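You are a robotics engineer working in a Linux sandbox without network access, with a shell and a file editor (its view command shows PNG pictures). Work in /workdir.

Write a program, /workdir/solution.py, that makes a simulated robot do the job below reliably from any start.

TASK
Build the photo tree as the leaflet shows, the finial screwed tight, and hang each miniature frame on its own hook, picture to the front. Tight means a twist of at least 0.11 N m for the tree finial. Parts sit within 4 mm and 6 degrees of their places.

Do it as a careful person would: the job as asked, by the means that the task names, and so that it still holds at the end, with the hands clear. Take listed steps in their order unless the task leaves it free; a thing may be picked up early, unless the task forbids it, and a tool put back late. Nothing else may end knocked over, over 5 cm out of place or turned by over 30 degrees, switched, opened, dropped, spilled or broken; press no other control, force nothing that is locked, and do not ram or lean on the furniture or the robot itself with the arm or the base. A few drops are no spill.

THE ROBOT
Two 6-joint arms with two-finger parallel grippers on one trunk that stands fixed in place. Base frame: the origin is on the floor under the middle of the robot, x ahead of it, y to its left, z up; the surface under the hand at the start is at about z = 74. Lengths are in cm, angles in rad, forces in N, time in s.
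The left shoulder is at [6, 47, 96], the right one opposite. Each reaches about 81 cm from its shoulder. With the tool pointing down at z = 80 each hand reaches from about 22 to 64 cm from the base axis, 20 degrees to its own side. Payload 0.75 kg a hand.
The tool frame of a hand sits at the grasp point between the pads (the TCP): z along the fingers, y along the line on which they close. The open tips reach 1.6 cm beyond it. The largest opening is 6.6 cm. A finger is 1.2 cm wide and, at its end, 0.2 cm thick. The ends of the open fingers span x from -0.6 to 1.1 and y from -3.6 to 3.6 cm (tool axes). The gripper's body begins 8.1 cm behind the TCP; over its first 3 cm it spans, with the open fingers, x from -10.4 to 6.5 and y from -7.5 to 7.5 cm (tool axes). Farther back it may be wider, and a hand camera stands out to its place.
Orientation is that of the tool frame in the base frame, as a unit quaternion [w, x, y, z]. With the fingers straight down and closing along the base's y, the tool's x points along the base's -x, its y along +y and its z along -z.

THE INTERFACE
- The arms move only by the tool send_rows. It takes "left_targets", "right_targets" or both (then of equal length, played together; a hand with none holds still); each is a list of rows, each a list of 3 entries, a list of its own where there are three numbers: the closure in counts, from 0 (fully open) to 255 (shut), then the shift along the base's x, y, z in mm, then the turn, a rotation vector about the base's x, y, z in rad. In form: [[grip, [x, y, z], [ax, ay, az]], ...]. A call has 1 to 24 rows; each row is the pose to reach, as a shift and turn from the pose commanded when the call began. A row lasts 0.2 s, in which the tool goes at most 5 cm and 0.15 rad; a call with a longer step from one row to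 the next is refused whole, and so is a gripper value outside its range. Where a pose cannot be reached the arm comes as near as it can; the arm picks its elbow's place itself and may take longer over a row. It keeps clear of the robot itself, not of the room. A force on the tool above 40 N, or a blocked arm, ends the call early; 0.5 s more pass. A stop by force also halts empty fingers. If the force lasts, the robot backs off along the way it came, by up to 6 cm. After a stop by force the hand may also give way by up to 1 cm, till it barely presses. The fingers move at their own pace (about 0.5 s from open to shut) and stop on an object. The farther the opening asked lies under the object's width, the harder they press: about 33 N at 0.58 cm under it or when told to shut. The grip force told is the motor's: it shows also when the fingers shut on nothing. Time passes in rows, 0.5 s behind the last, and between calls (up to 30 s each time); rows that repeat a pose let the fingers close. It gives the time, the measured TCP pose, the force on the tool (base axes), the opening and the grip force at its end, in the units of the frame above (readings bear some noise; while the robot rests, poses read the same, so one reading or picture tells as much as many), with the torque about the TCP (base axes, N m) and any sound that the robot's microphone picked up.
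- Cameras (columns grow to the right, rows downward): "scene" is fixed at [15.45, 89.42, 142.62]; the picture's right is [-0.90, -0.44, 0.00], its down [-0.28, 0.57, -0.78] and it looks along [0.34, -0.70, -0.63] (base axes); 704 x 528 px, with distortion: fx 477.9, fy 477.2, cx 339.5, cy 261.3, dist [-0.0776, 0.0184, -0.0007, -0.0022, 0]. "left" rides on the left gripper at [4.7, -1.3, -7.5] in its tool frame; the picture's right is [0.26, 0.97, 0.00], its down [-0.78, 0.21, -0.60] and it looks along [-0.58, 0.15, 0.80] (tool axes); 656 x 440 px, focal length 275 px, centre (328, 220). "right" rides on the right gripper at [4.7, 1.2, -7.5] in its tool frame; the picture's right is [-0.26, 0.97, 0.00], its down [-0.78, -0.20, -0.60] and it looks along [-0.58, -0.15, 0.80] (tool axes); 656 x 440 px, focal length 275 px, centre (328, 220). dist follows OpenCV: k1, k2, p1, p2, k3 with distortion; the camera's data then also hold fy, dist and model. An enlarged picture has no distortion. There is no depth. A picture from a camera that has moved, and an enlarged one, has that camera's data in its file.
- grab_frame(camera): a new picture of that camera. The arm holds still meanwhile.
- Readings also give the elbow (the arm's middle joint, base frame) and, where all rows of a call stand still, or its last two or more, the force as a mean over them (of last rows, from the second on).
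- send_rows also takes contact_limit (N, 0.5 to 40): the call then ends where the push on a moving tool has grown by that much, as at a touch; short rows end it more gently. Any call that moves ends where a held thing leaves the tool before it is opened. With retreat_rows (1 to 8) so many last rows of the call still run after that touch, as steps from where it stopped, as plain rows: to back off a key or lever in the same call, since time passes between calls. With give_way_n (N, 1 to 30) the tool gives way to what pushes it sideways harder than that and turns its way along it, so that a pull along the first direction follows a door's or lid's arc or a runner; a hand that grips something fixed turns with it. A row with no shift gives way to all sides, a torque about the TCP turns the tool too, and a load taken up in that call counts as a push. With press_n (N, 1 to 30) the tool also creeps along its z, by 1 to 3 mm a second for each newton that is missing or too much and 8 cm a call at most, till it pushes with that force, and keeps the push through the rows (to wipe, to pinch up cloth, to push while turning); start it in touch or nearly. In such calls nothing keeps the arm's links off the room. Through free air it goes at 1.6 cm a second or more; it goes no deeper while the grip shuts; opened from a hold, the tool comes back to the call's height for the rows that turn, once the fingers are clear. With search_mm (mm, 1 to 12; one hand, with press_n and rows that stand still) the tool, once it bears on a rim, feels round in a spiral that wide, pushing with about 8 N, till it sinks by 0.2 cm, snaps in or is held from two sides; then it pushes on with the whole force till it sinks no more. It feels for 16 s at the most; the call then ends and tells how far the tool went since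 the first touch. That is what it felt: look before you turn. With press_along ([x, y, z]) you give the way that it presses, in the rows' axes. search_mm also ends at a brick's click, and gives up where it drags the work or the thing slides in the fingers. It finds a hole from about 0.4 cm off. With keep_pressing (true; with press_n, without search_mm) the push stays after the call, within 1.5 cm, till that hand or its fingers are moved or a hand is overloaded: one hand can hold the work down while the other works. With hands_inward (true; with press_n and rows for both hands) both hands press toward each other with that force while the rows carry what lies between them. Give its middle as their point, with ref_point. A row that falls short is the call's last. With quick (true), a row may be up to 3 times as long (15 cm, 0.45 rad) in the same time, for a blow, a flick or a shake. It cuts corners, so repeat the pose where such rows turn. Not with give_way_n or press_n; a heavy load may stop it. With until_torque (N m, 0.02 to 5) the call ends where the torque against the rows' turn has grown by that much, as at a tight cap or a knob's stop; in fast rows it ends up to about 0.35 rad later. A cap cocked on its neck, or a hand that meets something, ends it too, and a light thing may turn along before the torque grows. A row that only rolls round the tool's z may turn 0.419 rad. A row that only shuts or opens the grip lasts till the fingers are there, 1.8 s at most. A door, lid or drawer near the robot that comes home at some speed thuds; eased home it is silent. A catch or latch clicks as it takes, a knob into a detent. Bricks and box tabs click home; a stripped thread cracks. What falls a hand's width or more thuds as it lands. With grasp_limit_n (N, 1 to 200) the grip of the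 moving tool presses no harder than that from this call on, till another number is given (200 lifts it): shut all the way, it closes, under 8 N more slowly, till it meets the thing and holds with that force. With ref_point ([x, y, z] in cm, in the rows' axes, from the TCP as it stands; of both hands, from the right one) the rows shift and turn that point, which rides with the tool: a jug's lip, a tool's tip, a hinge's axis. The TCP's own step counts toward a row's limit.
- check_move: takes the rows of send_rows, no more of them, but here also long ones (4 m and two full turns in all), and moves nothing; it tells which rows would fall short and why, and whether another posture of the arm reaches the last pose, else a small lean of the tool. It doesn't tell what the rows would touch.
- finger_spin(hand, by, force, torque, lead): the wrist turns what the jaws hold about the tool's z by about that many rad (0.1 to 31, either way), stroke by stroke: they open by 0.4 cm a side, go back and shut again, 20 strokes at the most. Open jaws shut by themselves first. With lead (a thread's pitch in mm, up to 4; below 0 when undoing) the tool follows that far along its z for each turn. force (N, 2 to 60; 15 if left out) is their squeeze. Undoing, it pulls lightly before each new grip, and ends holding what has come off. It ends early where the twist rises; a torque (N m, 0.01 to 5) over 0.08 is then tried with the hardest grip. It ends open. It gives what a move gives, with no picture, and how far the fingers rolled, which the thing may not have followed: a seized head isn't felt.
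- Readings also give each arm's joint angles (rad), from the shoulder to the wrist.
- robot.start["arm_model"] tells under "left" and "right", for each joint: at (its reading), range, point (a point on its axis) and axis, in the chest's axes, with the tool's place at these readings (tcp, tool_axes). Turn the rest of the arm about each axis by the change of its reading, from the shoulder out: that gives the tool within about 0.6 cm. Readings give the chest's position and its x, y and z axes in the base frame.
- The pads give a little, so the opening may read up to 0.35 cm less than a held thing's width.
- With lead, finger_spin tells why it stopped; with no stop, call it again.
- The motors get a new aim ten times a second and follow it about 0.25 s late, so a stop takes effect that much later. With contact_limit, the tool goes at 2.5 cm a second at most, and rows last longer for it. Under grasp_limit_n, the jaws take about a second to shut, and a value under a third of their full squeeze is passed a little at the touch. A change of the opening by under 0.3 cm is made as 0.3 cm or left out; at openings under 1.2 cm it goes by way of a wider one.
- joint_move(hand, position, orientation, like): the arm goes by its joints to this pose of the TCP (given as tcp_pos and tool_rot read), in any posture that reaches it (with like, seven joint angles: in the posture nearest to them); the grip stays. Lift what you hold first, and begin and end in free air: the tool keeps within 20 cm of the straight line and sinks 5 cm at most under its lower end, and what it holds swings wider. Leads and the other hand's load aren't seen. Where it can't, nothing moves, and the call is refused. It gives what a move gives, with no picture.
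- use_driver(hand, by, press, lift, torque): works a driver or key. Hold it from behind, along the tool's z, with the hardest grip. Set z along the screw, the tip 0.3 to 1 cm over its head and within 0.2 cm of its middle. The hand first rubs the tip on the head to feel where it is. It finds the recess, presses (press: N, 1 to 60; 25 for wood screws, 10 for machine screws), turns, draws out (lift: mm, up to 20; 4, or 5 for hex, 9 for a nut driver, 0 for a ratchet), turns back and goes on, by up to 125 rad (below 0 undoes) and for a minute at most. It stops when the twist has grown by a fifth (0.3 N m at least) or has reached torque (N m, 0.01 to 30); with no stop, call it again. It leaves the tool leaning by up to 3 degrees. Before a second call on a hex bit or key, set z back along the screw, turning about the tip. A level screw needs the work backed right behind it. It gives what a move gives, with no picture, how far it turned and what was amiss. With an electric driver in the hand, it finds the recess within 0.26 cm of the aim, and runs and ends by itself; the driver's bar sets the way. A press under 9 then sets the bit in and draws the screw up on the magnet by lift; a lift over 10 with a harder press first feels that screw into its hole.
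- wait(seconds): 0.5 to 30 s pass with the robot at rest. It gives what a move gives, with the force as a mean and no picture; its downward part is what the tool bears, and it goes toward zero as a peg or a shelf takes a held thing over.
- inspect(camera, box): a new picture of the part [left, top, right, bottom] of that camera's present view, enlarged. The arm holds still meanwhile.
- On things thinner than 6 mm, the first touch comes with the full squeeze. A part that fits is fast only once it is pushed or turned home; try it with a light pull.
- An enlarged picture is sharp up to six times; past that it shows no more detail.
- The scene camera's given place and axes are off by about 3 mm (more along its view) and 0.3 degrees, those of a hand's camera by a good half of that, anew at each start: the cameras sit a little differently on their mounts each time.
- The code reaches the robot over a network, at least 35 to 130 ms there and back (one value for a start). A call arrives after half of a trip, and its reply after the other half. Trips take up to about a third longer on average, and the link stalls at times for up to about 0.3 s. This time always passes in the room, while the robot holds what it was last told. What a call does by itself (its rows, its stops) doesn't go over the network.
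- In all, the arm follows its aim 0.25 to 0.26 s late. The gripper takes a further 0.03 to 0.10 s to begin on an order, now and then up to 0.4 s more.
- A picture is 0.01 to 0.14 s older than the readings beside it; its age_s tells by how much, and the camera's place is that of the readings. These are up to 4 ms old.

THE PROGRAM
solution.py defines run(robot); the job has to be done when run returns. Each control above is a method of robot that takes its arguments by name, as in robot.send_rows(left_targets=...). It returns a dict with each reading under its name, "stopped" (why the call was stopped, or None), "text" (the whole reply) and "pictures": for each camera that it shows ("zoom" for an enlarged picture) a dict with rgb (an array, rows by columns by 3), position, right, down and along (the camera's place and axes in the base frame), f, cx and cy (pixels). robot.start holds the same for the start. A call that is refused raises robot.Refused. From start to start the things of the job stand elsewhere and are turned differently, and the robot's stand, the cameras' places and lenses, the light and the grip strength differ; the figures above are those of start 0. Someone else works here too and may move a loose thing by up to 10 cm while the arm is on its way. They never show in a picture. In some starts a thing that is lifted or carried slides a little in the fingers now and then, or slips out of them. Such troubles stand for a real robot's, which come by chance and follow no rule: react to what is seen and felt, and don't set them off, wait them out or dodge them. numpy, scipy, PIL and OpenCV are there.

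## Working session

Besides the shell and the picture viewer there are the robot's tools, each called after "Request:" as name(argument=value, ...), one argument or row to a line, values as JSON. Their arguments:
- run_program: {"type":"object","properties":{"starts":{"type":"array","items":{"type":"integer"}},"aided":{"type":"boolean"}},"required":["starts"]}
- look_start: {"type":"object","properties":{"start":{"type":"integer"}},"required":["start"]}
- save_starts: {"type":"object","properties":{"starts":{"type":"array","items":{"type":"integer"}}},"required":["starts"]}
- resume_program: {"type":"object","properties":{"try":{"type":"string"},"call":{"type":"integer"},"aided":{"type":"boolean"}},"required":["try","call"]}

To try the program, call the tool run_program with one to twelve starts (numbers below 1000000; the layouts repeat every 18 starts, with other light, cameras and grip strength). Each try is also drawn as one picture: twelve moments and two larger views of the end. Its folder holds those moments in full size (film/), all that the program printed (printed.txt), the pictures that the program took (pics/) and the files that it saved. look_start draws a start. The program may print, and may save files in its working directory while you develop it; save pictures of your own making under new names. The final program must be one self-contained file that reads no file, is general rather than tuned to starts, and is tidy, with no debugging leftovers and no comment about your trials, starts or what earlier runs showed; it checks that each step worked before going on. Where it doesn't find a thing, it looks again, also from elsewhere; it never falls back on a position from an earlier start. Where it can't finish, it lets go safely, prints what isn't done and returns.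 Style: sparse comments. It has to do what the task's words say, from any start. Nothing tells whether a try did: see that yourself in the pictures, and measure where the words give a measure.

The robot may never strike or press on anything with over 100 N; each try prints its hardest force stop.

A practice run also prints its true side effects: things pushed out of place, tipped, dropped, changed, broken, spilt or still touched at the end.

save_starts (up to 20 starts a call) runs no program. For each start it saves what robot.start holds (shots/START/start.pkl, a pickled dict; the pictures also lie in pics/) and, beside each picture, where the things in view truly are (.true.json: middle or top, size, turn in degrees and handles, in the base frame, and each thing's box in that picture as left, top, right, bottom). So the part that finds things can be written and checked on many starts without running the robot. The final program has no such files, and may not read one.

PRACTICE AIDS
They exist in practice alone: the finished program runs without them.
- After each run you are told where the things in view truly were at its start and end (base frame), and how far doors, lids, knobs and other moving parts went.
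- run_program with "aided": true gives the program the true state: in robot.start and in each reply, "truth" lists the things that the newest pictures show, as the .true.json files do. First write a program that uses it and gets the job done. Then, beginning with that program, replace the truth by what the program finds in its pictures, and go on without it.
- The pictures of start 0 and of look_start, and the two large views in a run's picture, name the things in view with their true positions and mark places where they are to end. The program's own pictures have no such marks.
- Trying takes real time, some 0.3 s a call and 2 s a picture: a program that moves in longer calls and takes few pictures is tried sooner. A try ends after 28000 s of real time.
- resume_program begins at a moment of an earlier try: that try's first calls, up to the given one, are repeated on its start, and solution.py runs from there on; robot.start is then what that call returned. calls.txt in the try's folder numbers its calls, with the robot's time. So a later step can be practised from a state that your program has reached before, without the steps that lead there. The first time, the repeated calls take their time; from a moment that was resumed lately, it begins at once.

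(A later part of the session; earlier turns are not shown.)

View /tmp/m0.png

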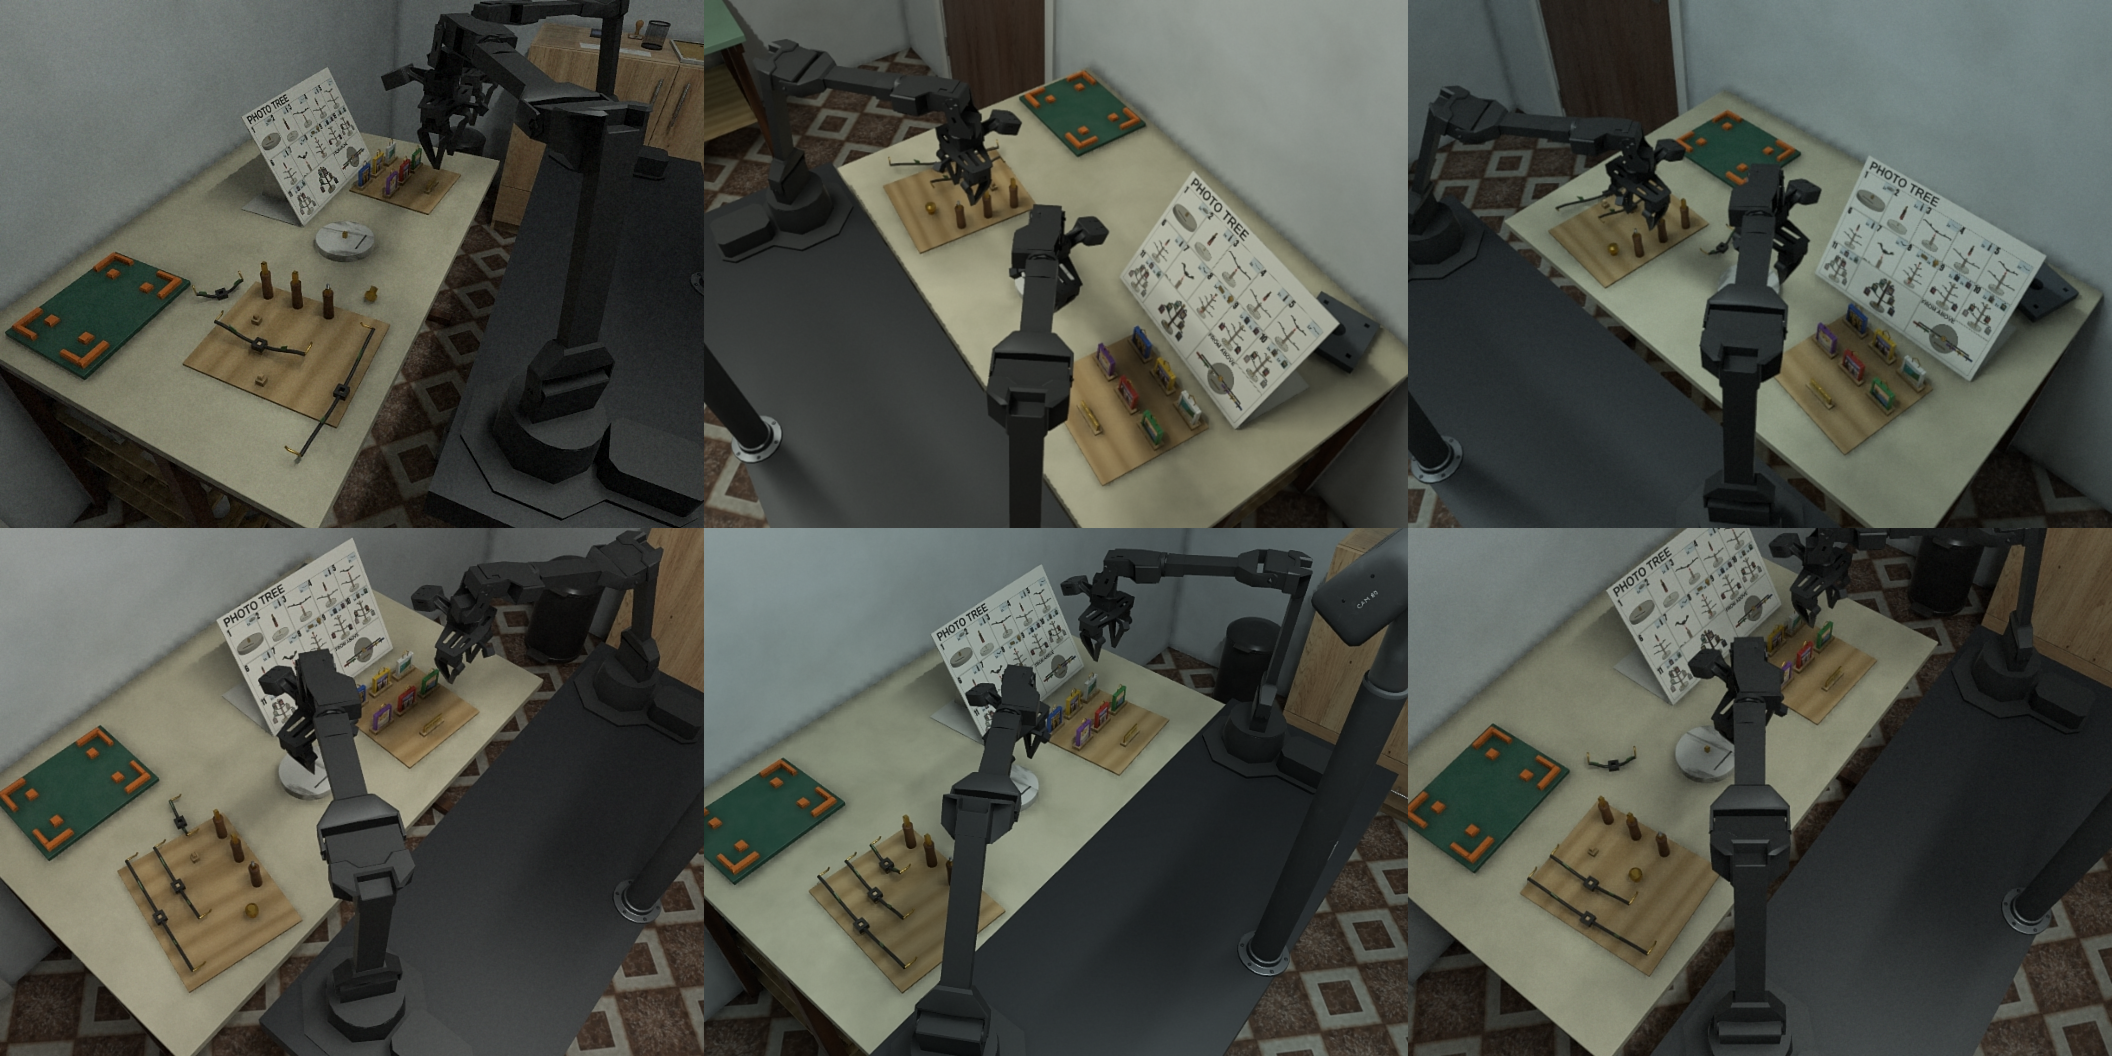

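```bash
cd /workdir; tail -n +145 /tmp/all.txt | grep -v 'plain\|title'; grep leaflet /tmp/all.txt
cat > solution.py <<'EOF'
import numpy as np
def run(robot):
    print(robot.start.keys())
    print(dir(robot))
    for t in robot.start.get('truth',[]): print(t)
    r=robot.inspect(camera='scene', box=[410,160,650,440])
    print(r['text'])
    r=robot.inspect(camera='scene', box=[440,170,570,270])
    r=robot.inspect(camera='scene', box=[410,230,540,330])
    r=robot.inspect(camera='scene', box=[510,220,640,320])
    r=robot.inspect(camera='scene', box=[470,310,600,430])
    print({k:v for k,v in r['pictures']['zoom'].items() if k!='rgb'}, r['pictures']['zoom']['rgb'].shape)
    r=robot.send_rows(left_targets=[[0,[0,10,0],[0,0,0]]])
    print(r['text']); print(r['pictures'].keys())
    r=robot.check_move(left_targets=[[0,[0,10,0],[0,0,0]],[0,[500,10,0],[0,0,0]]])
    print(r)
EOF
```

```text
--- 12 [  2.42 -84.96 206.48] [37.92, 17.61, 99.61] [32.38, -72.12, 104.74] [0.01, 0.01, 95.99] [6.0, 47.0, 0.0] 274.6
   branch board [53.8, 37.7, 75.4] [25.0, 31.0, 2.8] -89.0 0 [74.0, 76.8]
   long branch [40.0, 25.9, 76.3] [28.8, 4.0, 3.4] -83.0 0 [74.6, 78.0]
   middle branch [57.7, 40.9, 77.5] [19.8, 4.0, 3.4] 1.0 0 [75.8, 79.2]
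   red miniature frame [57.4, -27.4, 78.6] [5.2, 1.0, 8.0] -92.0 0 [74.6, 82.6]
   short branch [71.4, 28.5, 75.7] [10.9, 4.0, 3.4] -64.0 0 [74.0, 77.4]
   threaded trunk piece [50.5, 28.1, 78.8] [2.1, 2.1, 8.5] -89.0 0 [74.6, 83.1]
   tree finial [46.5, 33.6, 76.1] [2.6, 2.6, 3.0] -36.0 0 [74.6, 77.6]
   tree foot [60.0, 7.0, 75.8] [13.7, 13.7, 3.6] -90.0 0 [74.0, 77.6]
--- 13 [ 13.29 -55.78 170.37] [28.71, 4.16, 104.07] [41.48, -30.57, 102.82] [0.0, -0.01, 96.0] [6.0, 47.0, 0.0] 274.6
   long branch [50.0, 45.6, 75.0] [28.8, 4.0, 3.4] -174.0 61 [72.4, 77.6]
   middle branch [54.7, 32.4, 77.5] [19.8, 4.0, 3.4] -5.0 0 [75.8, 79.2]
   miniature board [49.6, -41.0, 74.8] [25.0, 24.0, 1.6] -93.0 0 [74.0, 75.6]
   red miniature frame [50.6, -41.0, 78.6] [5.2, 1.0, 8.0] -93.0 0 [74.6, 82.6]
   short branch [68.3, 20.8, 75.0] [10.9, 4.0, 3.4] 80.0 61 [72.4, 77.6]
   threaded trunk piece [46.1, 20.4, 78.8] [2.1, 2.1, 8.5] -95.0 0 [74.6, 83.1]
   tree finial [41.4, 21.2, 76.1] [2.6, 2.6, 3.0] -152.0 0 [74.6, 77.6]
   tree foot [55.0, -8.0, 75.8] [13.7, 13.7, 3.6] -90.0 0 [74.0, 77.6]
--- 14 [  13.19 -116.14  191.3 ] [33.89, 10.38, 102.67] [27.34, -76.6, 105.21] [0.01, 0.01, 96.01] [6.0, 47.0, 0.0] 274.6
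   branch board [56.7, 27.5, 75.4] [25.0, 31.0, 2.8] -101.0 0 [74.0, 76.8]
   long branch [58.4, 36.5, 77.5] [28.8, 4.0, 3.4] -11.0 0 [75.8, 79.2]
   middle branch [61.2, 29.8, 77.5] [19.8, 4.0, 3.4] -11.0 0 [75.8, 79.2]
   red miniature frame [56.4, -38.1, 78.6] [5.2, 1.0, 8.0] -91.0 0 [74.6, 82.6]
   short branch [64.5, 23.1, 77.5] [10.9, 4.0, 3.4] -11.0 0 [75.8, 79.2]
   threaded trunk piece [51.4, 18.9, 78.8] [2.1, 2.1, 8.5] -101.0 0 [74.6, 83.1]
   tree finial [48.6, 24.9, 76.1] [2.6, 2.6, 3.0] -147.0 0 [74.6, 77.6]
   tree foot [60.0, -3.0, 75.8] [13.7, 13.7, 3.6] -90.0 0 [74.0, 77.6]
--- 15 [ 12.92 -70.49 158.33] [28.25, 6.62, 105.94] [38.83, -35.63, 101.27] [0.01, -0.0, 96.0] [6.0, 47.0, 0.0] 274.6
   long branch [44.8, 39.2, 75.7] [28.8, 4.0, 3.4] 176.0 0 [74.0, 77.4]
   middle branch [53.3, 27.1, 77.5] [19.8, 4.0, 3.4] -4.0 0 [75.8, 79.2]
   miniature board [50.8, -41.0, 74.8] [25.0, 24.0, 1.6] -102.0 0 [74.0, 75.6]
   red miniature frame [51.8, -41.2, 78.6] [5.2, 1.0, 8.0] -102.0 0 [74.6, 82.6]
   short branch [67.9, 17.6, 75.7] [10.9, 4.0, 3.4] -17.0 0 [74.0, 77.4]
   threaded trunk piece [45.0, 15.0, 78.8] [2.1, 2.1, 8.5] -94.0 0 [74.6, 83.1]
   tree finial [42.8, 20.1, 76.1] [2.6, 2.6, 3.0] -117.0 0 [74.6, 77.6]
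   tree foot [55.0, -8.0, 75.8] [13.7, 13.7, 3.6] -90.0 0 [74.0, 77.6]
--- 16 [-12.95  66.44 174.44] [38.33, 30.83, 98.36] [33.97, -9.8, 100.53] [0.0, -0.0, 96.01] [6.0, 47.0, 0.0] 274.6
   branch board [42.1, 48.9, 75.4] [25.0, 31.0, 2.8] -88.0 0 [74.0, 76.8]
   long branch [29.5, 56.8, 76.3] [28.8, 4.0, 3.4] -86.0 0 [74.6, 78.0]
   middle branch [46.0, 52.2, 77.5] [19.8, 4.0, 3.4] 2.0 0 [75.8, 79.2]
   miniature board [38.8, -16.4, 74.8] [25.0, 24.0, 1.6] -95.0 0 [74.0, 75.6]
   red miniature frame [39.7, -16.5, 78.6] [5.2, 1.0, 8.0] -95.0 0 [74.6, 82.6]
   short branch [58.7, 35.2, 75.8] [10.9, 4.0, 3.4] 89.0 7 [73.5, 78.1]
   threaded trunk piece [38.9, 39.3, 78.8] [2.1, 2.1, 8.5] -88.0 0 [74.6, 83.1]
   tree finial [31.3, 37.8, 76.1] [2.6, 2.6, 3.0] 107.0 0 [74.6, 77.6]
--- 17 [-42.69  97.36 171.44] [36.85, 19.76, 98.3] [32.55, -13.9, 100.92] [0.02, -0.0, 95.99] [6.0, 47.0, 0.0] 274.6
   branch board [41.6, 36.5, 75.4] [25.0, 31.0, 2.8] -95.0 0 [74.0, 76.8]
   long branch [31.0, 48.8, 76.3] [28.8, 4.0, 3.4] -91.0 0 [74.6, 78.0]
   middle branch [47.4, 48.5, 76.3] [19.8, 4.0, 3.4] 116.0 0 [74.6, 78.0]
   red miniature frame [40.0, -27.0, 78.6] [5.2, 1.0, 8.0] -90.0 0 [74.6, 82.6]
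   short branch [49.9, 28.7, 76.2] [10.9, 4.0, 3.4] 167.0 113 [73.8, 78.7]
   threaded trunk piece [37.2, 27.4, 78.8] [2.1, 2.1, 8.5] -95.0 0 [74.6, 83.1]
   tree finial [30.4, 26.6, 76.1] [2.6, 2.6, 3.0] -48.0 0 [74.6, 77.6]
   tree foot [45.0, 7.0, 75.8] [13.7, 13.7, 3.6] -90.0 0 [74.0, 77.6]
   tree leaflet [69.5, -21.4, 87.3] [42.0, 19.3, 26.5] -90.0 0 [74.0, 100.5]
```

Request:
run_program(
  starts=[1],
  aided=true,
)

```text
start 1: the program ran to its end; ended at 1 s after 7 calls; force stops 0; side effects: none; picture: runs/003_start1/film.png
truly, at the start (base frame, cm): plain trunk piece middle [51.2, 30.7, 79.1], turned -95.0 degrees; long branch middle [44.5, 53.9, 76.3], turned 160.0 degrees; plain trunk piece middle [44.2, 31.3, 79.1], turned -95.0 degrees; middle branch middle [45.8, 43.8, 77.5], turned -5.0 degrees; threaded trunk piece middle [37.3, 31.9, 78.8], turned -95.0 degrees; short branch middle [49.5, 19.1, 75.7], turned -167.0 degrees; title plate middle [33.6, -25.5, 76.0], turned -95.0 degrees; red miniature frame middle [42.1, -26.2, 78.6], turned -95.0 degrees; blue miniature frame middle [51.3, -18.7, 78.6], turned -95.0 degrees; green miniature frame middle [41.4, -34.5, 78.6], turned -95.0 degrees; yellow miniature frame middle [50.6, -27.0, 78.6], turned -95.0 degrees; white miniature frame middle [49.8, -35.3, 78.6], turned -95.0 degrees; purple miniature frame middle [42.8, -18.0, 78.6], turned -95.0 degrees; tree finial middle [33.2, 39.6, 76.1], turned -61.0 degrees; miniature board middle [41.1, -26.1, 74.8], turned -95.0 degrees; tree foot middle [45.0, 7.0, 75.8], turned -90.0 degrees
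truly, at the end (base frame, cm): plain trunk piece middle [51.2, 30.7, 79.1], turned -95.0 degrees; long branch middle [44.5, 53.9, 76.3], turned 160.0 degrees; plain trunk piece middle [44.2, 31.3, 79.1], turned -95.0 degrees; middle branch middle [45.8, 43.8, 77.5], turned -5.0 degrees; threaded trunk piece middle [37.3, 31.9, 78.8], turned -95.0 degrees; short branch middle [49.5, 19.1, 75.7], turned -167.0 degrees; title plate middle [33.6, -25.5, 76.0], turned -95.0 degrees; red miniature frame middle [42.1, -26.2, 78.6], turned -95.0 degrees; blue miniature frame middle [51.3, -18.7, 78.6], turned -95.0 degrees; green miniature frame middle [41.4, -34.5, 78.6], turned -95.0 degrees; yellow miniature frame middle [50.6, -27.0, 78.6], turned -95.0 degrees; white miniature frame middle [49.8, -35.3, 78.6], turned -95.0 degrees; purple miniature frame middle [42.8, -18.0, 78.6], turned -95.0 degrees; tree finial middle [33.2, 39.6, 76.1], turned -61.0 degrees; miniature board middle [41.1, -26.1, 74.8], turned -95.0 degrees; tree foot middle [45.0, 7.0, 75.8], turned -90.0 degrees
 is stretched; short by 33.1 cm and 0.0 rad; no clear posture reaches the last pose from here)', 'left hand would fall short': 'row 2 (row 2: the arm is stretched; short by 33.1 cm and 0.0 rad; no clear posture reaches the last pose from here)', 'truth': [{'name': 'plain trunk piece', 'centre': [51.2, 30.7, 79.1], 'size': [2.1, 2.1, 9.1], 'yaw': -95.0, 'tilt': 0, 'foot_top_z': [74.6, 83.7]}, {'name': 'long branch', 'centre': [44.5, 53.9, 76.3], 'size': [28.8, 4.0, 3.4], 'yaw': 160.0, 'tilt': 0, 'foot_top_z': [74.6, 78.0]}, {'name': 'plain trunk piece', 'centre': [44.2, 31.3, 79.1], 'size': [2.1, 2.1, 9.1], 'yaw': -95.0, 'tilt': 0, 'foot_top_z': [74.6, 83.7]}, {'name': 'middle branch', 'centre':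 [45.8, 43.8, 77.5], 'size': [19.8, 4.0, 3.4], 'yaw': -5.0, 'tilt': 0, 'foot_top_z': [75.8, 79.2]}, {'name': 'threaded trunk piece', 'centre': [37.3, 31.9, 78.8], 'size': [2.1, 2.1, 8.5], 'yaw': -95.0, 'tilt': 0, 'foot_top_z': [74.6, 83.1]}, {'name': 'short branch', 'centre': [49.5, 19.1, 75.7], 'size': [10.9, 4.0, 3.4], 'yaw': -167.0, 'tilt': 0, 'foot_top_z': [74.0, 77.4]}, {'name': 'title plate', 'centre': [33.6, -25.5, 76.0], 'size': [6.0, 0.4, 2.8], 'yaw': -95.0, 'tilt': 0, 'foot_top_z': [74.6, 77.4]}, {'name': 'red miniature frame', 'centre': [42.1, -26.2, 78.6], 'size': [5.2, 1.0, 8.0], 'yaw': -95.0, 'tilt': 0, 'foot_top_z': [74.6, 82.6]}, {'name': 'blue miniature frame', 'centre': [51.3, -18.7, 78.6], 'size': [5.2, 1.0, 8.0], 'yaw': -95.0, 'tilt': 0, 'foot_top_z': [74.6, 82.6]}, {'name': 'green miniature frame', 'centre': [41.4, -34.5, 78.6], 'size': [5.2, 1.0, 8.0], 'yaw': -95.0, 'tilt': 0, 'foot_top_z': [74.6, 82.6]}, {'name': 'yellow miniature frame', 'centre': [50.6, -27.0, 78.6], 'size': [5.2, 1.0, 8.0], 'yaw': -95.0, 'tilt': 0, 'foot_top_z': [74.6, 82.6]}, {'name': 'white miniature frame', 'centre': [49.8, -35.3, 78.6], 'size': [5.2, 1.0, 8.0], 'yaw': -95.0, 'tilt': 0, 'foot_top_z': [74.6, 82.6]}, {'name': 'purple miniature frame', 'centre': [42.8, -18.0, 78.6], 'size': [5.2, 1.0, 8.0], 'yaw': -95.0, 'tilt': 0, 'foot_top_z': [74.6, 82.6]}, {'name': 'tree finial', 'centre': [33.2, 39.6, 76.1], 'size': [2.6, 2.6, 3.0], 'yaw': -61.0, 'tilt': 0, 'foot_top_z': [74.6, 77.6]}, {'name': 'miniature board', 'centre': [41.1, -26.1, 74.8], 'size': [25.0, 24.0, 1.6], 'yaw': -95.0, 'tilt': 0, 'foot_top_z': [74.0, 75.6]}, {'name': 'tree foot', 'centre': [45.0, 7.0, 75.8], 'size': [13.7, 13.7, 3.6], 'yaw': -90.0, 'tilt': 0, 'foot_top_z': [74.0, 77.6]}], 'pictures': {}}
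```

```bash
cd /workdir; ls -R runs/003_start1; cut -c1-600 runs/003_start1/printed.txt | grep -v "^{'name"; cat runs/003_start1/calls.txt
```

```text
runs/003_start1:
calls.txt
film
film.png
pics
printed.txt
solution.py

runs/003_start1/film:
00_0s.png
01_0s.png
02_0s.png
03_0s.png
04_0s.png
05_0s.png
06_1s.png
07_1s.png
08_1s.png
09_1s.png
10_1s.png
11_1s.png

runs/003_start1/pics:
000_left.json
000_left.png
000_right.json
000_right.png
000_scene.json
000_scene.png
001_zoom.json
001_zoom.png
002_zoom.json
002_zoom.png
003_zoom.json
003_zoom.png
004_zoom.json
004_zoom.png
005_zoom.json
005_zoom.png
dict_keys(['stopped', 'text', 't', 'left_tcp_pos', 'left_tool_rot', 'left_wrist_force', 'left_ft_torque', 'left_grip_width', 'left_grip_force', 'left_joint angles', 'left_elbow', 'right_tcp_pos', 'right_tool_rot', 'right_wrist_force', 'right_ft_torque', 'right_grip_width', 'right_grip_force', 'right_joint angles', 'right_elbow', 'chest position', 'chest axes', 'truth', 'pictures', 'arm_model'])
['Refused', '__class__', '__copy__', '__deepcopy__', '__delattr__', '__dict__', '__dir__', '__doc__', '__eq__', '__firstlineno__', '__format__', '__ge__', '__getattr__', '__getattribute__', '__getstate__', '__gt__', '__hash__', '__init__', '__init_subclass__', '__le__', '__lt__', '__module__', '__ne__', '__new__', '__reduce__', '__reduce_ex__', '__repr__', '__setattr__', '__sizeof__', '__static_attributes__', '__str__', '__subclasshook__', '__weakref__', '_answer', '_n', 'start']
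1.83 times; it has an f, cx and cy of its own
{'position': array([ -4.47, -68.36, 194.65]), 'right': array([ 0.8378, -0.546 ,  0.    ]), 'down': array([-0.4287, -0.6579, -0.6192]), 'along': array([ 0.3381,  0.5187, -0.7853]), 'f': 2871.1, 'cx': -493.1, 'cy': -208.9, 'age_s': 0.135} (525, 704, 3)
t: 1.0
left_tcp_pos: [32.32, 15.28, 104.43]
left_tool_rot: [-0.011, 0.0, 1.0, 0.012]
left_wrist_force: [10.8, -14.3, 6.3]
left_ft_torque: [0.34, 0.17, 0.03]
left_grip_width: 6.59
left_grip_force: 0.1
left_joint angles: [0.876, 0.204, 0.0, 1.36, 0.003, 1.613, 0.876]
left_elbow: [13.59, 37.91, 124.19]
right_tcp_pos: [33.86, -10.24, 98.12]
right_tool_rot: [-0.003, -0.001, 1.0, -0.004]
right_wrist_force: [4.1, 6.3, 3.0]
right_ft_torque: [-0.31, 0.12, -0.02]
right_grip_width: 6.59
right_grip_force: 0.1
right_joint angles: [0.922, 0.377, 0.0, 1.314, 0.0, 1.463, 0.92]
right_elbow: [15.99, -33.82, 121.69]
left joints allow a turn about the tool's z of: [3.84, -2.094]
chest position: [0.01, 0.01, 96.0]
chest axes: [[1.0, 0.0, 0.0], [0.0, 1.0, 0.0], [0.0, 0.0, 1.0]]
dict_keys([])
{'stopped': None, 'text': 'left hand would fall short: row 2 (row 2: the arm is stretched; short by 33.1 cm and 0.0 rad; no clear posture reaches the last pose from here)', 'left hand would fall short': 'row 2 (row 2: the arm is stretched; short by 33.1 cm and 0.0 rad; no clear posture reaches the last pose from here)', 'truth': [{'name': 'plain trunk piece', 'centre': [51.2, 30.7, 79.1], 'size': [2.1, 2.1, 9.1], 'yaw': -95.0, 'tilt': 0, 'foot_top_z': [74.6, 83.7]}, {'name': 'long branch', 'centre': [44.5, 53.9, 76.3], 'size': [28.8, 4.0, 3.4], 'yaw': 160.0, 'tilt': 0, 'foot_top_z': [74.6, 78.
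1 0.1 s inspect
2 0.1 s inspect
3 0.1 s inspect
4 0.2 s inspect
5 0.2 s inspect
6 1.0 s send_rows
7 1.0 s check_move
```

View /workdir/runs/003_start1/film.png

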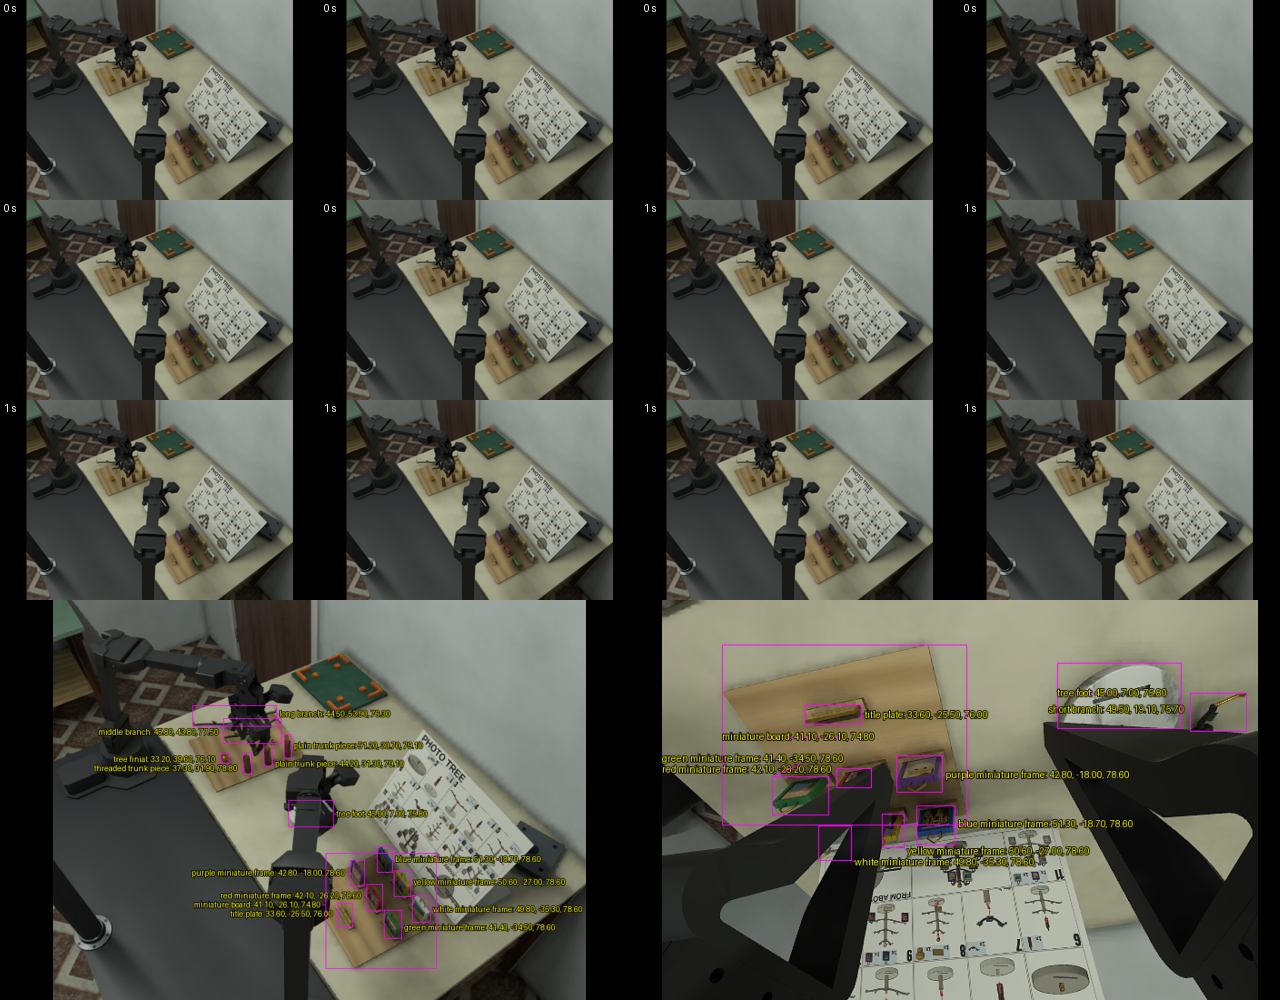

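```bash
cd /workdir; cat > /tmp/rect.py <<'EOF'
import json,numpy as np,cv2
from PIL import Image
def load(p):
    c=json.load(open(p+'.json')); c['rgb']=np.array(Image.open(p+'.png').convert('RGB')); return c
c0=load('runs/003_start1/pics/001_zoom')
Image.fromarray(c0['rgb']).save('/tmp/a.png')
ims=[load(f'runs/003_start1/pics/00{i}_zoom')['rgb'] for i in (2,3,4,5)]
W=max(i.shape[1] for i in ims);H=max(i.shape[0] for i in ims)
m=np.zeros((2*H,2*W,3),np.uint8)
for k,i in enumerate(ims): m[(k//2)*H:(k//2)*H+i.shape[0],(k%2)*W:(k%2)*W+i.shape[1]]=i
Image.fromarray(m).save('/tmp/b.png')
EOF
python3 /tmp/rect.py
```

```text
(no output)
```

View /tmp/b.png

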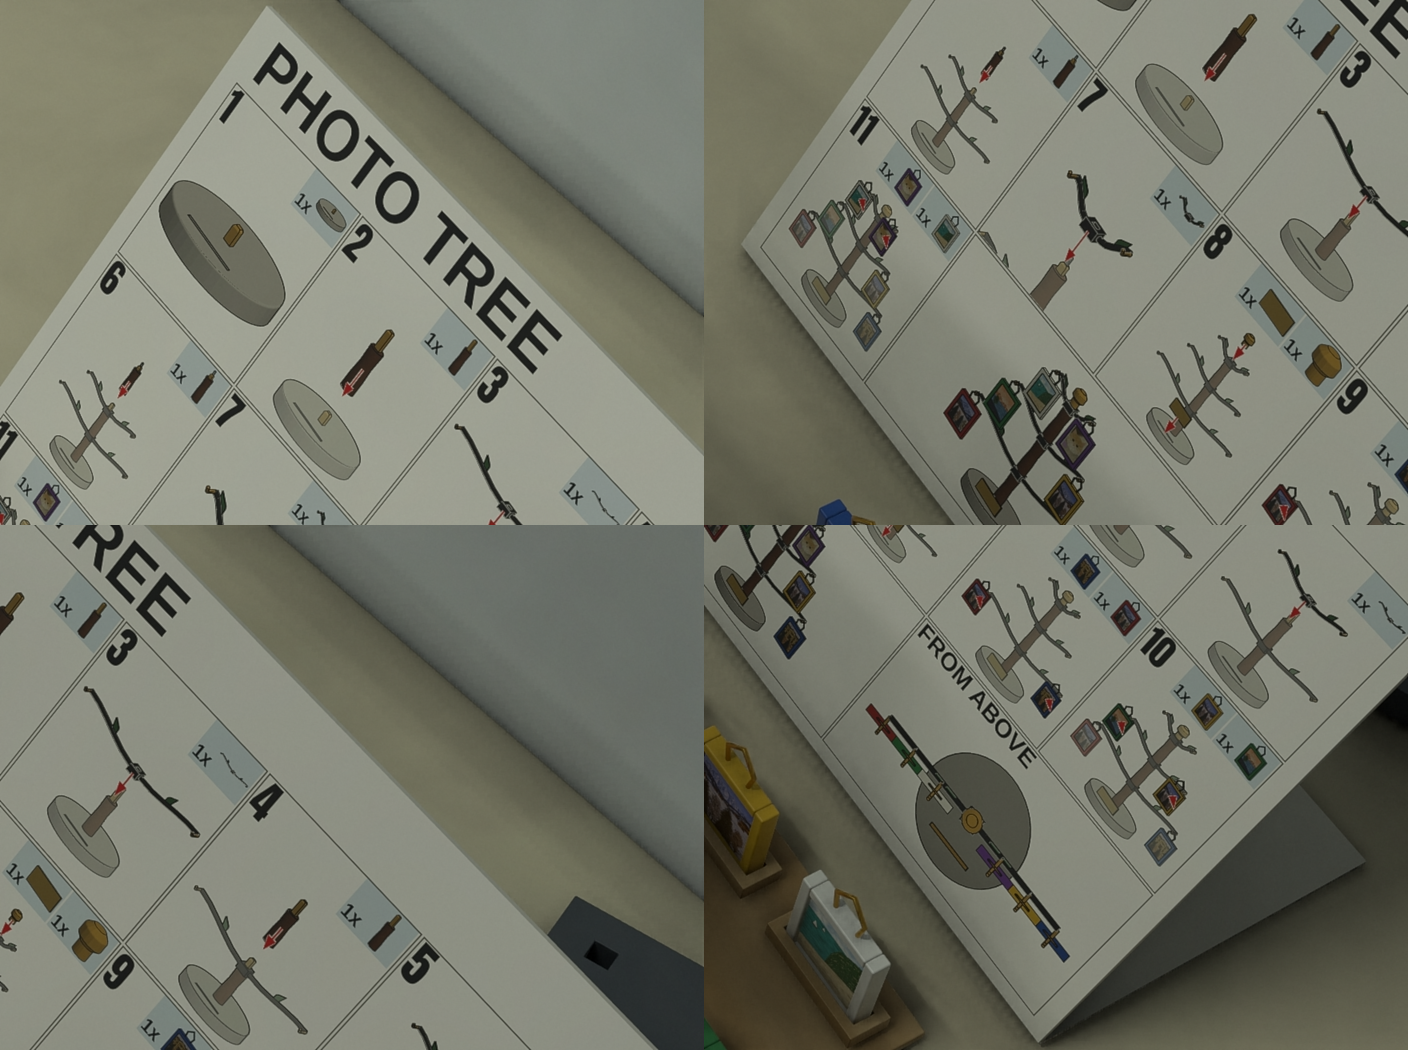

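```bash
mkdir -p /workdir/dev; cd /workdir; cat > dev/lib0.py <<'EOF'
import numpy as np, pickle
from scipy.spatial.transform import Rotation as Rot
np.set_printoptions(precision=3, suppress=True, linewidth=200)
def qmat(q): return Rot.from_quat([q[1],q[2],q[3],q[0]]).as_matrix()
def rv(v): return Rot.from_rotvec(v).as_matrix()
def logr(R): return Rot.from_matrix(R).as_rotvec()
DOWN=np.diag([-1.,1,-1])
def ori(yaw=0,pitch=0,roll=0):
    # pitch>0: fingers lean forward
    return rv([0,0,np.radians(yaw)])@rv([0,-np.radians(pitch),0])@rv([np.radians(roll),0,0])@DOWN
class Rig:
    def __init__(s,robot):
        s.r=robot; s.last=robot.start; s.grip={'left':0,'right':0}; s.log=[]; s.n=0
    def pose(s,h): return np.array(s.last[h+'_tcp_pos']),qmat(s.last[h+'_tool_rot'])
    def rows(s,h,rows,**k):
        r=s.r.send_rows(**{h+'_targets':rows},**k); s.last=r
        s.log.append(('rows',h,rows,k,{a:b for a,b in r.items() if a not in('pictures',)}))
        if r['stopped']: print('STOP',r['stopped'])
        return r
    def rel(s,h,d,w=(0,0,0),step=3.0,astep=0.12,hold=1,**k):
        d=np.array(d,float);w=np.array(w,float)
        n=max(1,int(np.ceil(max(np.linalg.norm(d)/step,np.linalg.norm(w)/astep))))
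        parts=int(np.ceil(n/22)); n=int(np.ceil(n/parts))
        for _ in range(parts):
            rows=[[s.grip[h],list(d*10*(i+1)/n/parts),list(w*(i+1)/n/parts)] for i in range(n)]
            r=s.rows(h,rows+[rows[-1]]*hold,**k)
        return r
    def go(s,h,p,R,it=2,**k):
        for i in range(it):
            p0,R0=s.pose(h)
            s.rel(h,np.array(p)-p0,logr(R@R0.T),**k)
        p0,R0=s.pose(h)
        print('go',h,np.array(p),'err',p0-p,np.degrees(logr(R0@R.T)))
    def pic(s,cam,box=None):
        if box is None: r=s.r.grab_frame(camera=cam); c=r['pictures'][cam]
        else: r=s.r.inspect(camera=cam,box=[int(b) for b in box]); c=r['pictures']['zoom']
        c=dict(c); c['cam']=cam; c['read']={a:b for a,b in s.last.items() if a not in('pictures',)}; c['truth']=r.get('truth')
        s.log.append(('pic',c)); return c
    def zoom_at(s,cam,c,P,half):
        d=np.array(P)-c['position']; z=d@c['along']
        u=c['cx']+c['f']*(d@c['right'])/z; v=c['cy']+c['f']*(d@c['down'])/z
        H,W=c['rgb'].shape[:2]
        hw=max(half*c['f']/z,W/12); hh=hw*H/W
        u=np.clip(u,hw,W-hw); v=np.clip(v,hh,H-hh)
        return s.pic(cam,[u-hw,v-hh,u+hw,v+hh])
    def save(s): pickle.dump(s.log,open('log.pkl','wb'))
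def tr(robot,name): return [t for t in robot.start['truth'] if t['name']==name]
EOF
cat > dev/e1.py <<'EOF'
def run(robot):
    g=Rig(robot)
    try:
        # start 4 survey
        g.go('left',[35,18,95],ori(0))
        g.go('left',[36,26,88],ori(0)); c=g.pic('left')
        g.zoom_at('left',c,[42.8,18.1,79.1],9)
        g.zoom_at('left',c,[35.8,18.7,81],4)
        g.go('left',[46,26,87],ori(0)); c=g.pic('left')
        g.zoom_at('left',c,[48.4,24.1,77.5],7)
        g.go('left',[39,25,82],ori(0)); c=g.pic('left')
        g.zoom_at('left',c,[48.4,24.1,77.5],6)
        g.go('left',[39,27,90],ori(0))
        g.go('left',[28,22,84],ori(0)); c=g.pic('left')
        g.zoom_at('left',c,[27.7,21.8,76.1],3)
        g.go('left',[40,36,92],ori(0))
        g.go('left',[42,41,84],ori(-90)); c=g.pic('left')
        g.zoom_at('left',c,[48.4,24.1,77.5],7)
        g.zoom_at('left',c,[44.5,30.6,77.5],4)
        g.zoom_at('left',c,[53,30,77.5],3)
        g.zoom_at('left',c,[42.8,18.1,79.1],8)
        g.go('left',[40,30,98],ori(0))
        g.go('right',[35,-34,95],ori(0))
        g.go('right',[30,-40,84],ori(0)); c=g.pic('right')
        g.zoom_at('right',c,[42.1,-39.9,78.6],7)
        g.zoom_at('right',c,[33.6,-40.5,76],5)
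        g.go('right',[36,-34,95],ori(0))
        g.go('right',[41,-8,86],ori(0)); c=g.pic('right')
        g.zoom_at('right',c,[45,-8,76],9)
        g.zoom_at('right',c,[45,-8,76.5],3)
    finally: g.save()
EOF
cat dev/lib0.py dev/e1.py > solution.py
```

```text
(no output)
```

Request:
run_program(
  starts=[4],
  aided=true,
)

```text
start 4: the program ran to its end; ended at 44 s after 46 calls; force stops 0; side effects: none; picture: runs/004_start4/film.png
truly, at the start (base frame, cm): plain trunk piece middle [49.8, 17.4, 79.1], turned -96.0 degrees; long branch middle [41.1, 36.9, 77.5], turned -6.0 degrees; plain trunk piece middle [42.8, 18.1, 79.1], turned -96.0 degrees; middle branch middle [44.5, 30.6, 77.5], turned -6.0 degrees; threaded trunk piece middle [35.8, 18.7, 78.8], turned -96.0 degrees; short branch middle [48.4, 24.1, 77.5], turned -6.0 degrees; title plate middle [33.6, -40.5, 76.0], turned -86.0 degrees; red miniature frame middle [42.1, -39.9, 78.6], turned -86.0 degrees; blue miniature frame middle [50.0, -31.0, 78.6], turned -86.0 degrees; green miniature frame middle [42.7, -48.2, 78.6], turned -86.0 degrees; yellow miniature frame middle [50.6, -39.3, 78.6], turned -86.0 degrees; white miniature frame middle [51.1, -47.6, 78.6], turned -86.0 degrees; purple miniature frame middle [41.5, -31.6, 78.6], turned -86.0 degrees; tree finial middle [27.7, 21.8, 76.1], turned 52.0 degrees; tree foot middle [45.0, -8.0, 75.8], turned -90.0 degrees; miniature board middle [41.1, -40.0, 74.8], turned -86.0 degrees
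truly, at the end (base frame, cm): plain trunk piece middle [49.8, 17.4, 79.1], turned -96.0 degrees; long branch middle [41.1, 36.9, 77.5], turned -6.0 degrees; plain trunk piece middle [42.8, 18.1, 79.1], turned -96.0 degrees; middle branch middle [44.5, 30.6, 77.5], turned -6.0 degrees; threaded trunk piece middle [35.8, 18.7, 78.8], turned -96.0 degrees; short branch middle [48.4, 24.1, 77.5], turned -6.0 degrees; title plate middle [33.6, -40.5, 76.0], turned -86.0 degrees; red miniature frame middle [42.1, -39.9, 78.6], turned -86.0 degrees; blue miniature frame middle [50.0, -31.0, 78.6], turned -86.0 degrees; green miniature frame middle [42.7, -48.2, 78.6], turned -86.0 degrees; yellow miniature frame middle [50.6, -39.3, 78.6], turned -86.0 degrees; white miniature frame middle [51.1, -47.6, 78.6], turned -86.0 degrees; purple miniature frame middle [41.5, -31.6, 78.6], turned -86.0 degrees; tree finial middle [27.7, 21.8, 76.1], turned 52.0 degrees; tree foot middle [45.0, -8.0, 75.8], turned -90.0 degrees; branch board middle [40.2, 27.9, 75.4], turned -96.0 degrees
go left [35 18 95] err [-0.02 -0.02  0.04] [0.115 0.229 0.   ]
go left [36 26 88] err [0.07 0.06 0.36] [-0.688 -0.573  0.115]
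go left [46 26 87] err [ 0.06 -0.15  0.01] [ 0.    -0.115 -0.344]
go left [39 25 82] err [ 0.02 -0.04  0.01] [-0.115 -0.115  0.458]
go left [39 27 90] err [ 0.04 -0.02 -0.01] [ 0.115  0.344 -0.115]
go left [28 22 84] err [ 0.1  -0.22  0.88] [-1.146 -0.917  0.115]
go left [40 36 92] err [ 0.02  0.09 -0.45] [ 0.458  1.146 -0.229]
go left [42 41 84] err [0.33 0.13 0.26] [-0.405 -0.567  0.162]
go left [40 30 98] err [-0.01 -0.13 -0.08] [ 0.229  0.344 -0.229]
go right [ 35 -34  95] err [-0.12  0.03  0.07] [ 0.344 -0.458 -0.344]
go right [ 30 -40  84] err [ 0.01 -0.06  0.  ] [ 0.229 -0.229  0.115]
go right [ 36 -34  95] err [-0.04  0.12 -0.01] [-0.115  0.229 -0.115]
go right [41 -8 86] err [ 0.03  0.08 -0.13] [-0.344  0.     0.115]
```

```bash
cd /workdir; ls runs/004_start4; cat > dev/mont.py <<'EOF'
import sys,glob,numpy as np
from PIL import Image, ImageDraw
# usage: mont.py run cols scale idx...
run=sys.argv[1]; cols=int(sys.argv[2]); sc=float(sys.argv[3])
d=glob.glob(f'/workdir/runs/{run}*')[0]
fs=sorted(glob.glob(d+'/pics/*.png'))
sel=[]
for a in sys.argv[4:]:
    if '-' in a: lo,hi=a.split('-'); sel+=list(range(int(lo),int(hi)+1))
    else: sel.append(int(a))
fs=[f for i in sel for f in fs if int(f.split('/')[-1].split('_')[0])==i]
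ims=[Image.open(f).convert('RGB') for f in fs]
W=int(max(i.width for i in ims)*sc);H=int(max(i.height for i in ims)*sc)
m=Image.new('RGB',(W*cols,H*((len(ims)+cols-1)//cols)))
for k,(f,i) in enumerate(zip(fs,ims)):
    a=(255*(np.array(i)/255.)**0.7).astype(np.uint8)
    i=Image.fromarray(a).resize((int(i.width*sc),int(i.height*sc)),Image.LANCZOS)
    ImageDraw.Draw(i).text((3,3),f.split('/')[-1],fill=(255,255,0))
    m.paste(i,((k%cols)*W,(k//cols)*H))
m.save('/tmp/m.png')
EOF
ls runs/004_start4/pics/*.png | xargs -n1 basename | tr '\n' ' '; python3 dev/mont.py 004 3 1 1-9
```

```text
calls.txt
film
film.png
log.pkl
pics
printed.txt
solution.py
000_left.png 000_right.png 000_scene.png 006_left.png 007_zoom.png 008_zoom.png 011_left.png 012_zoom.png 016_left.png 017_zoom.png 023_left.png 024_zoom.png 030_left.png 031_zoom.png 032_zoom.png 033_zoom.png 034_zoom.png 043_right.png 044_zoom.png 045_zoom.png 051_right.png 052_zoom.png 053_zoom.png 
```

View /tmp/m.png

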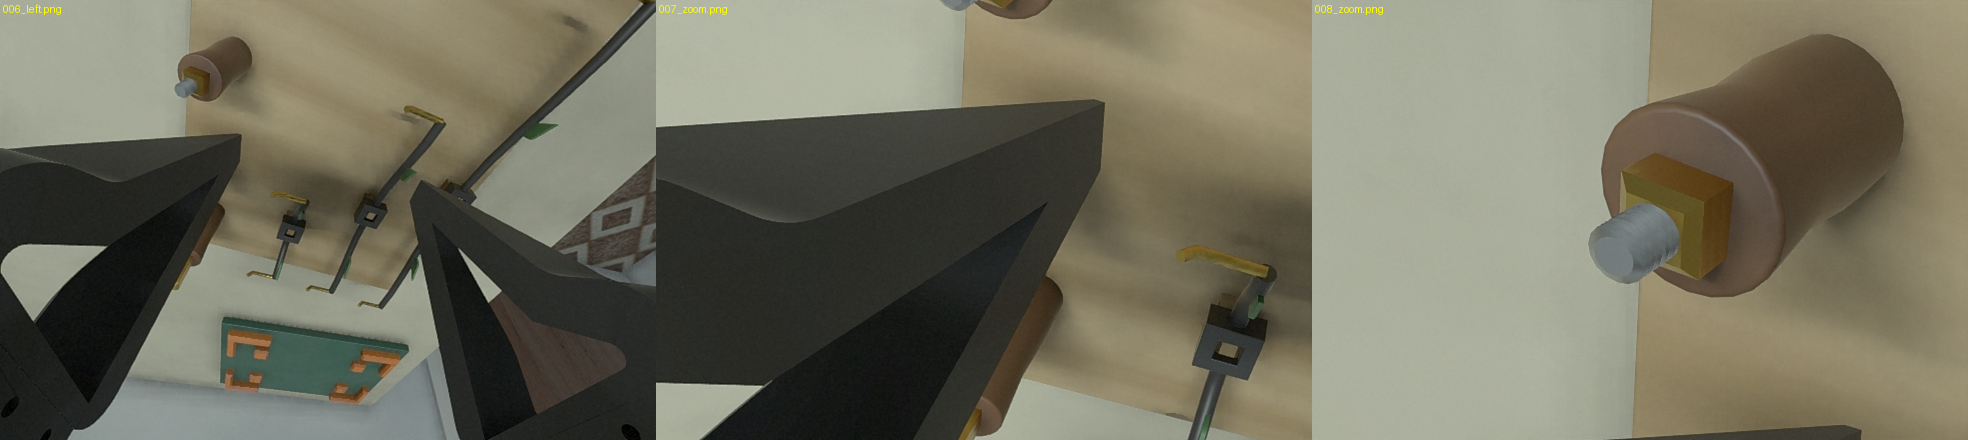

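```bash
cd /workdir; python3 dev/mont.py 004 3 1 12 17 24 30-34 44-45 52-53
```

```text
(no output)
```

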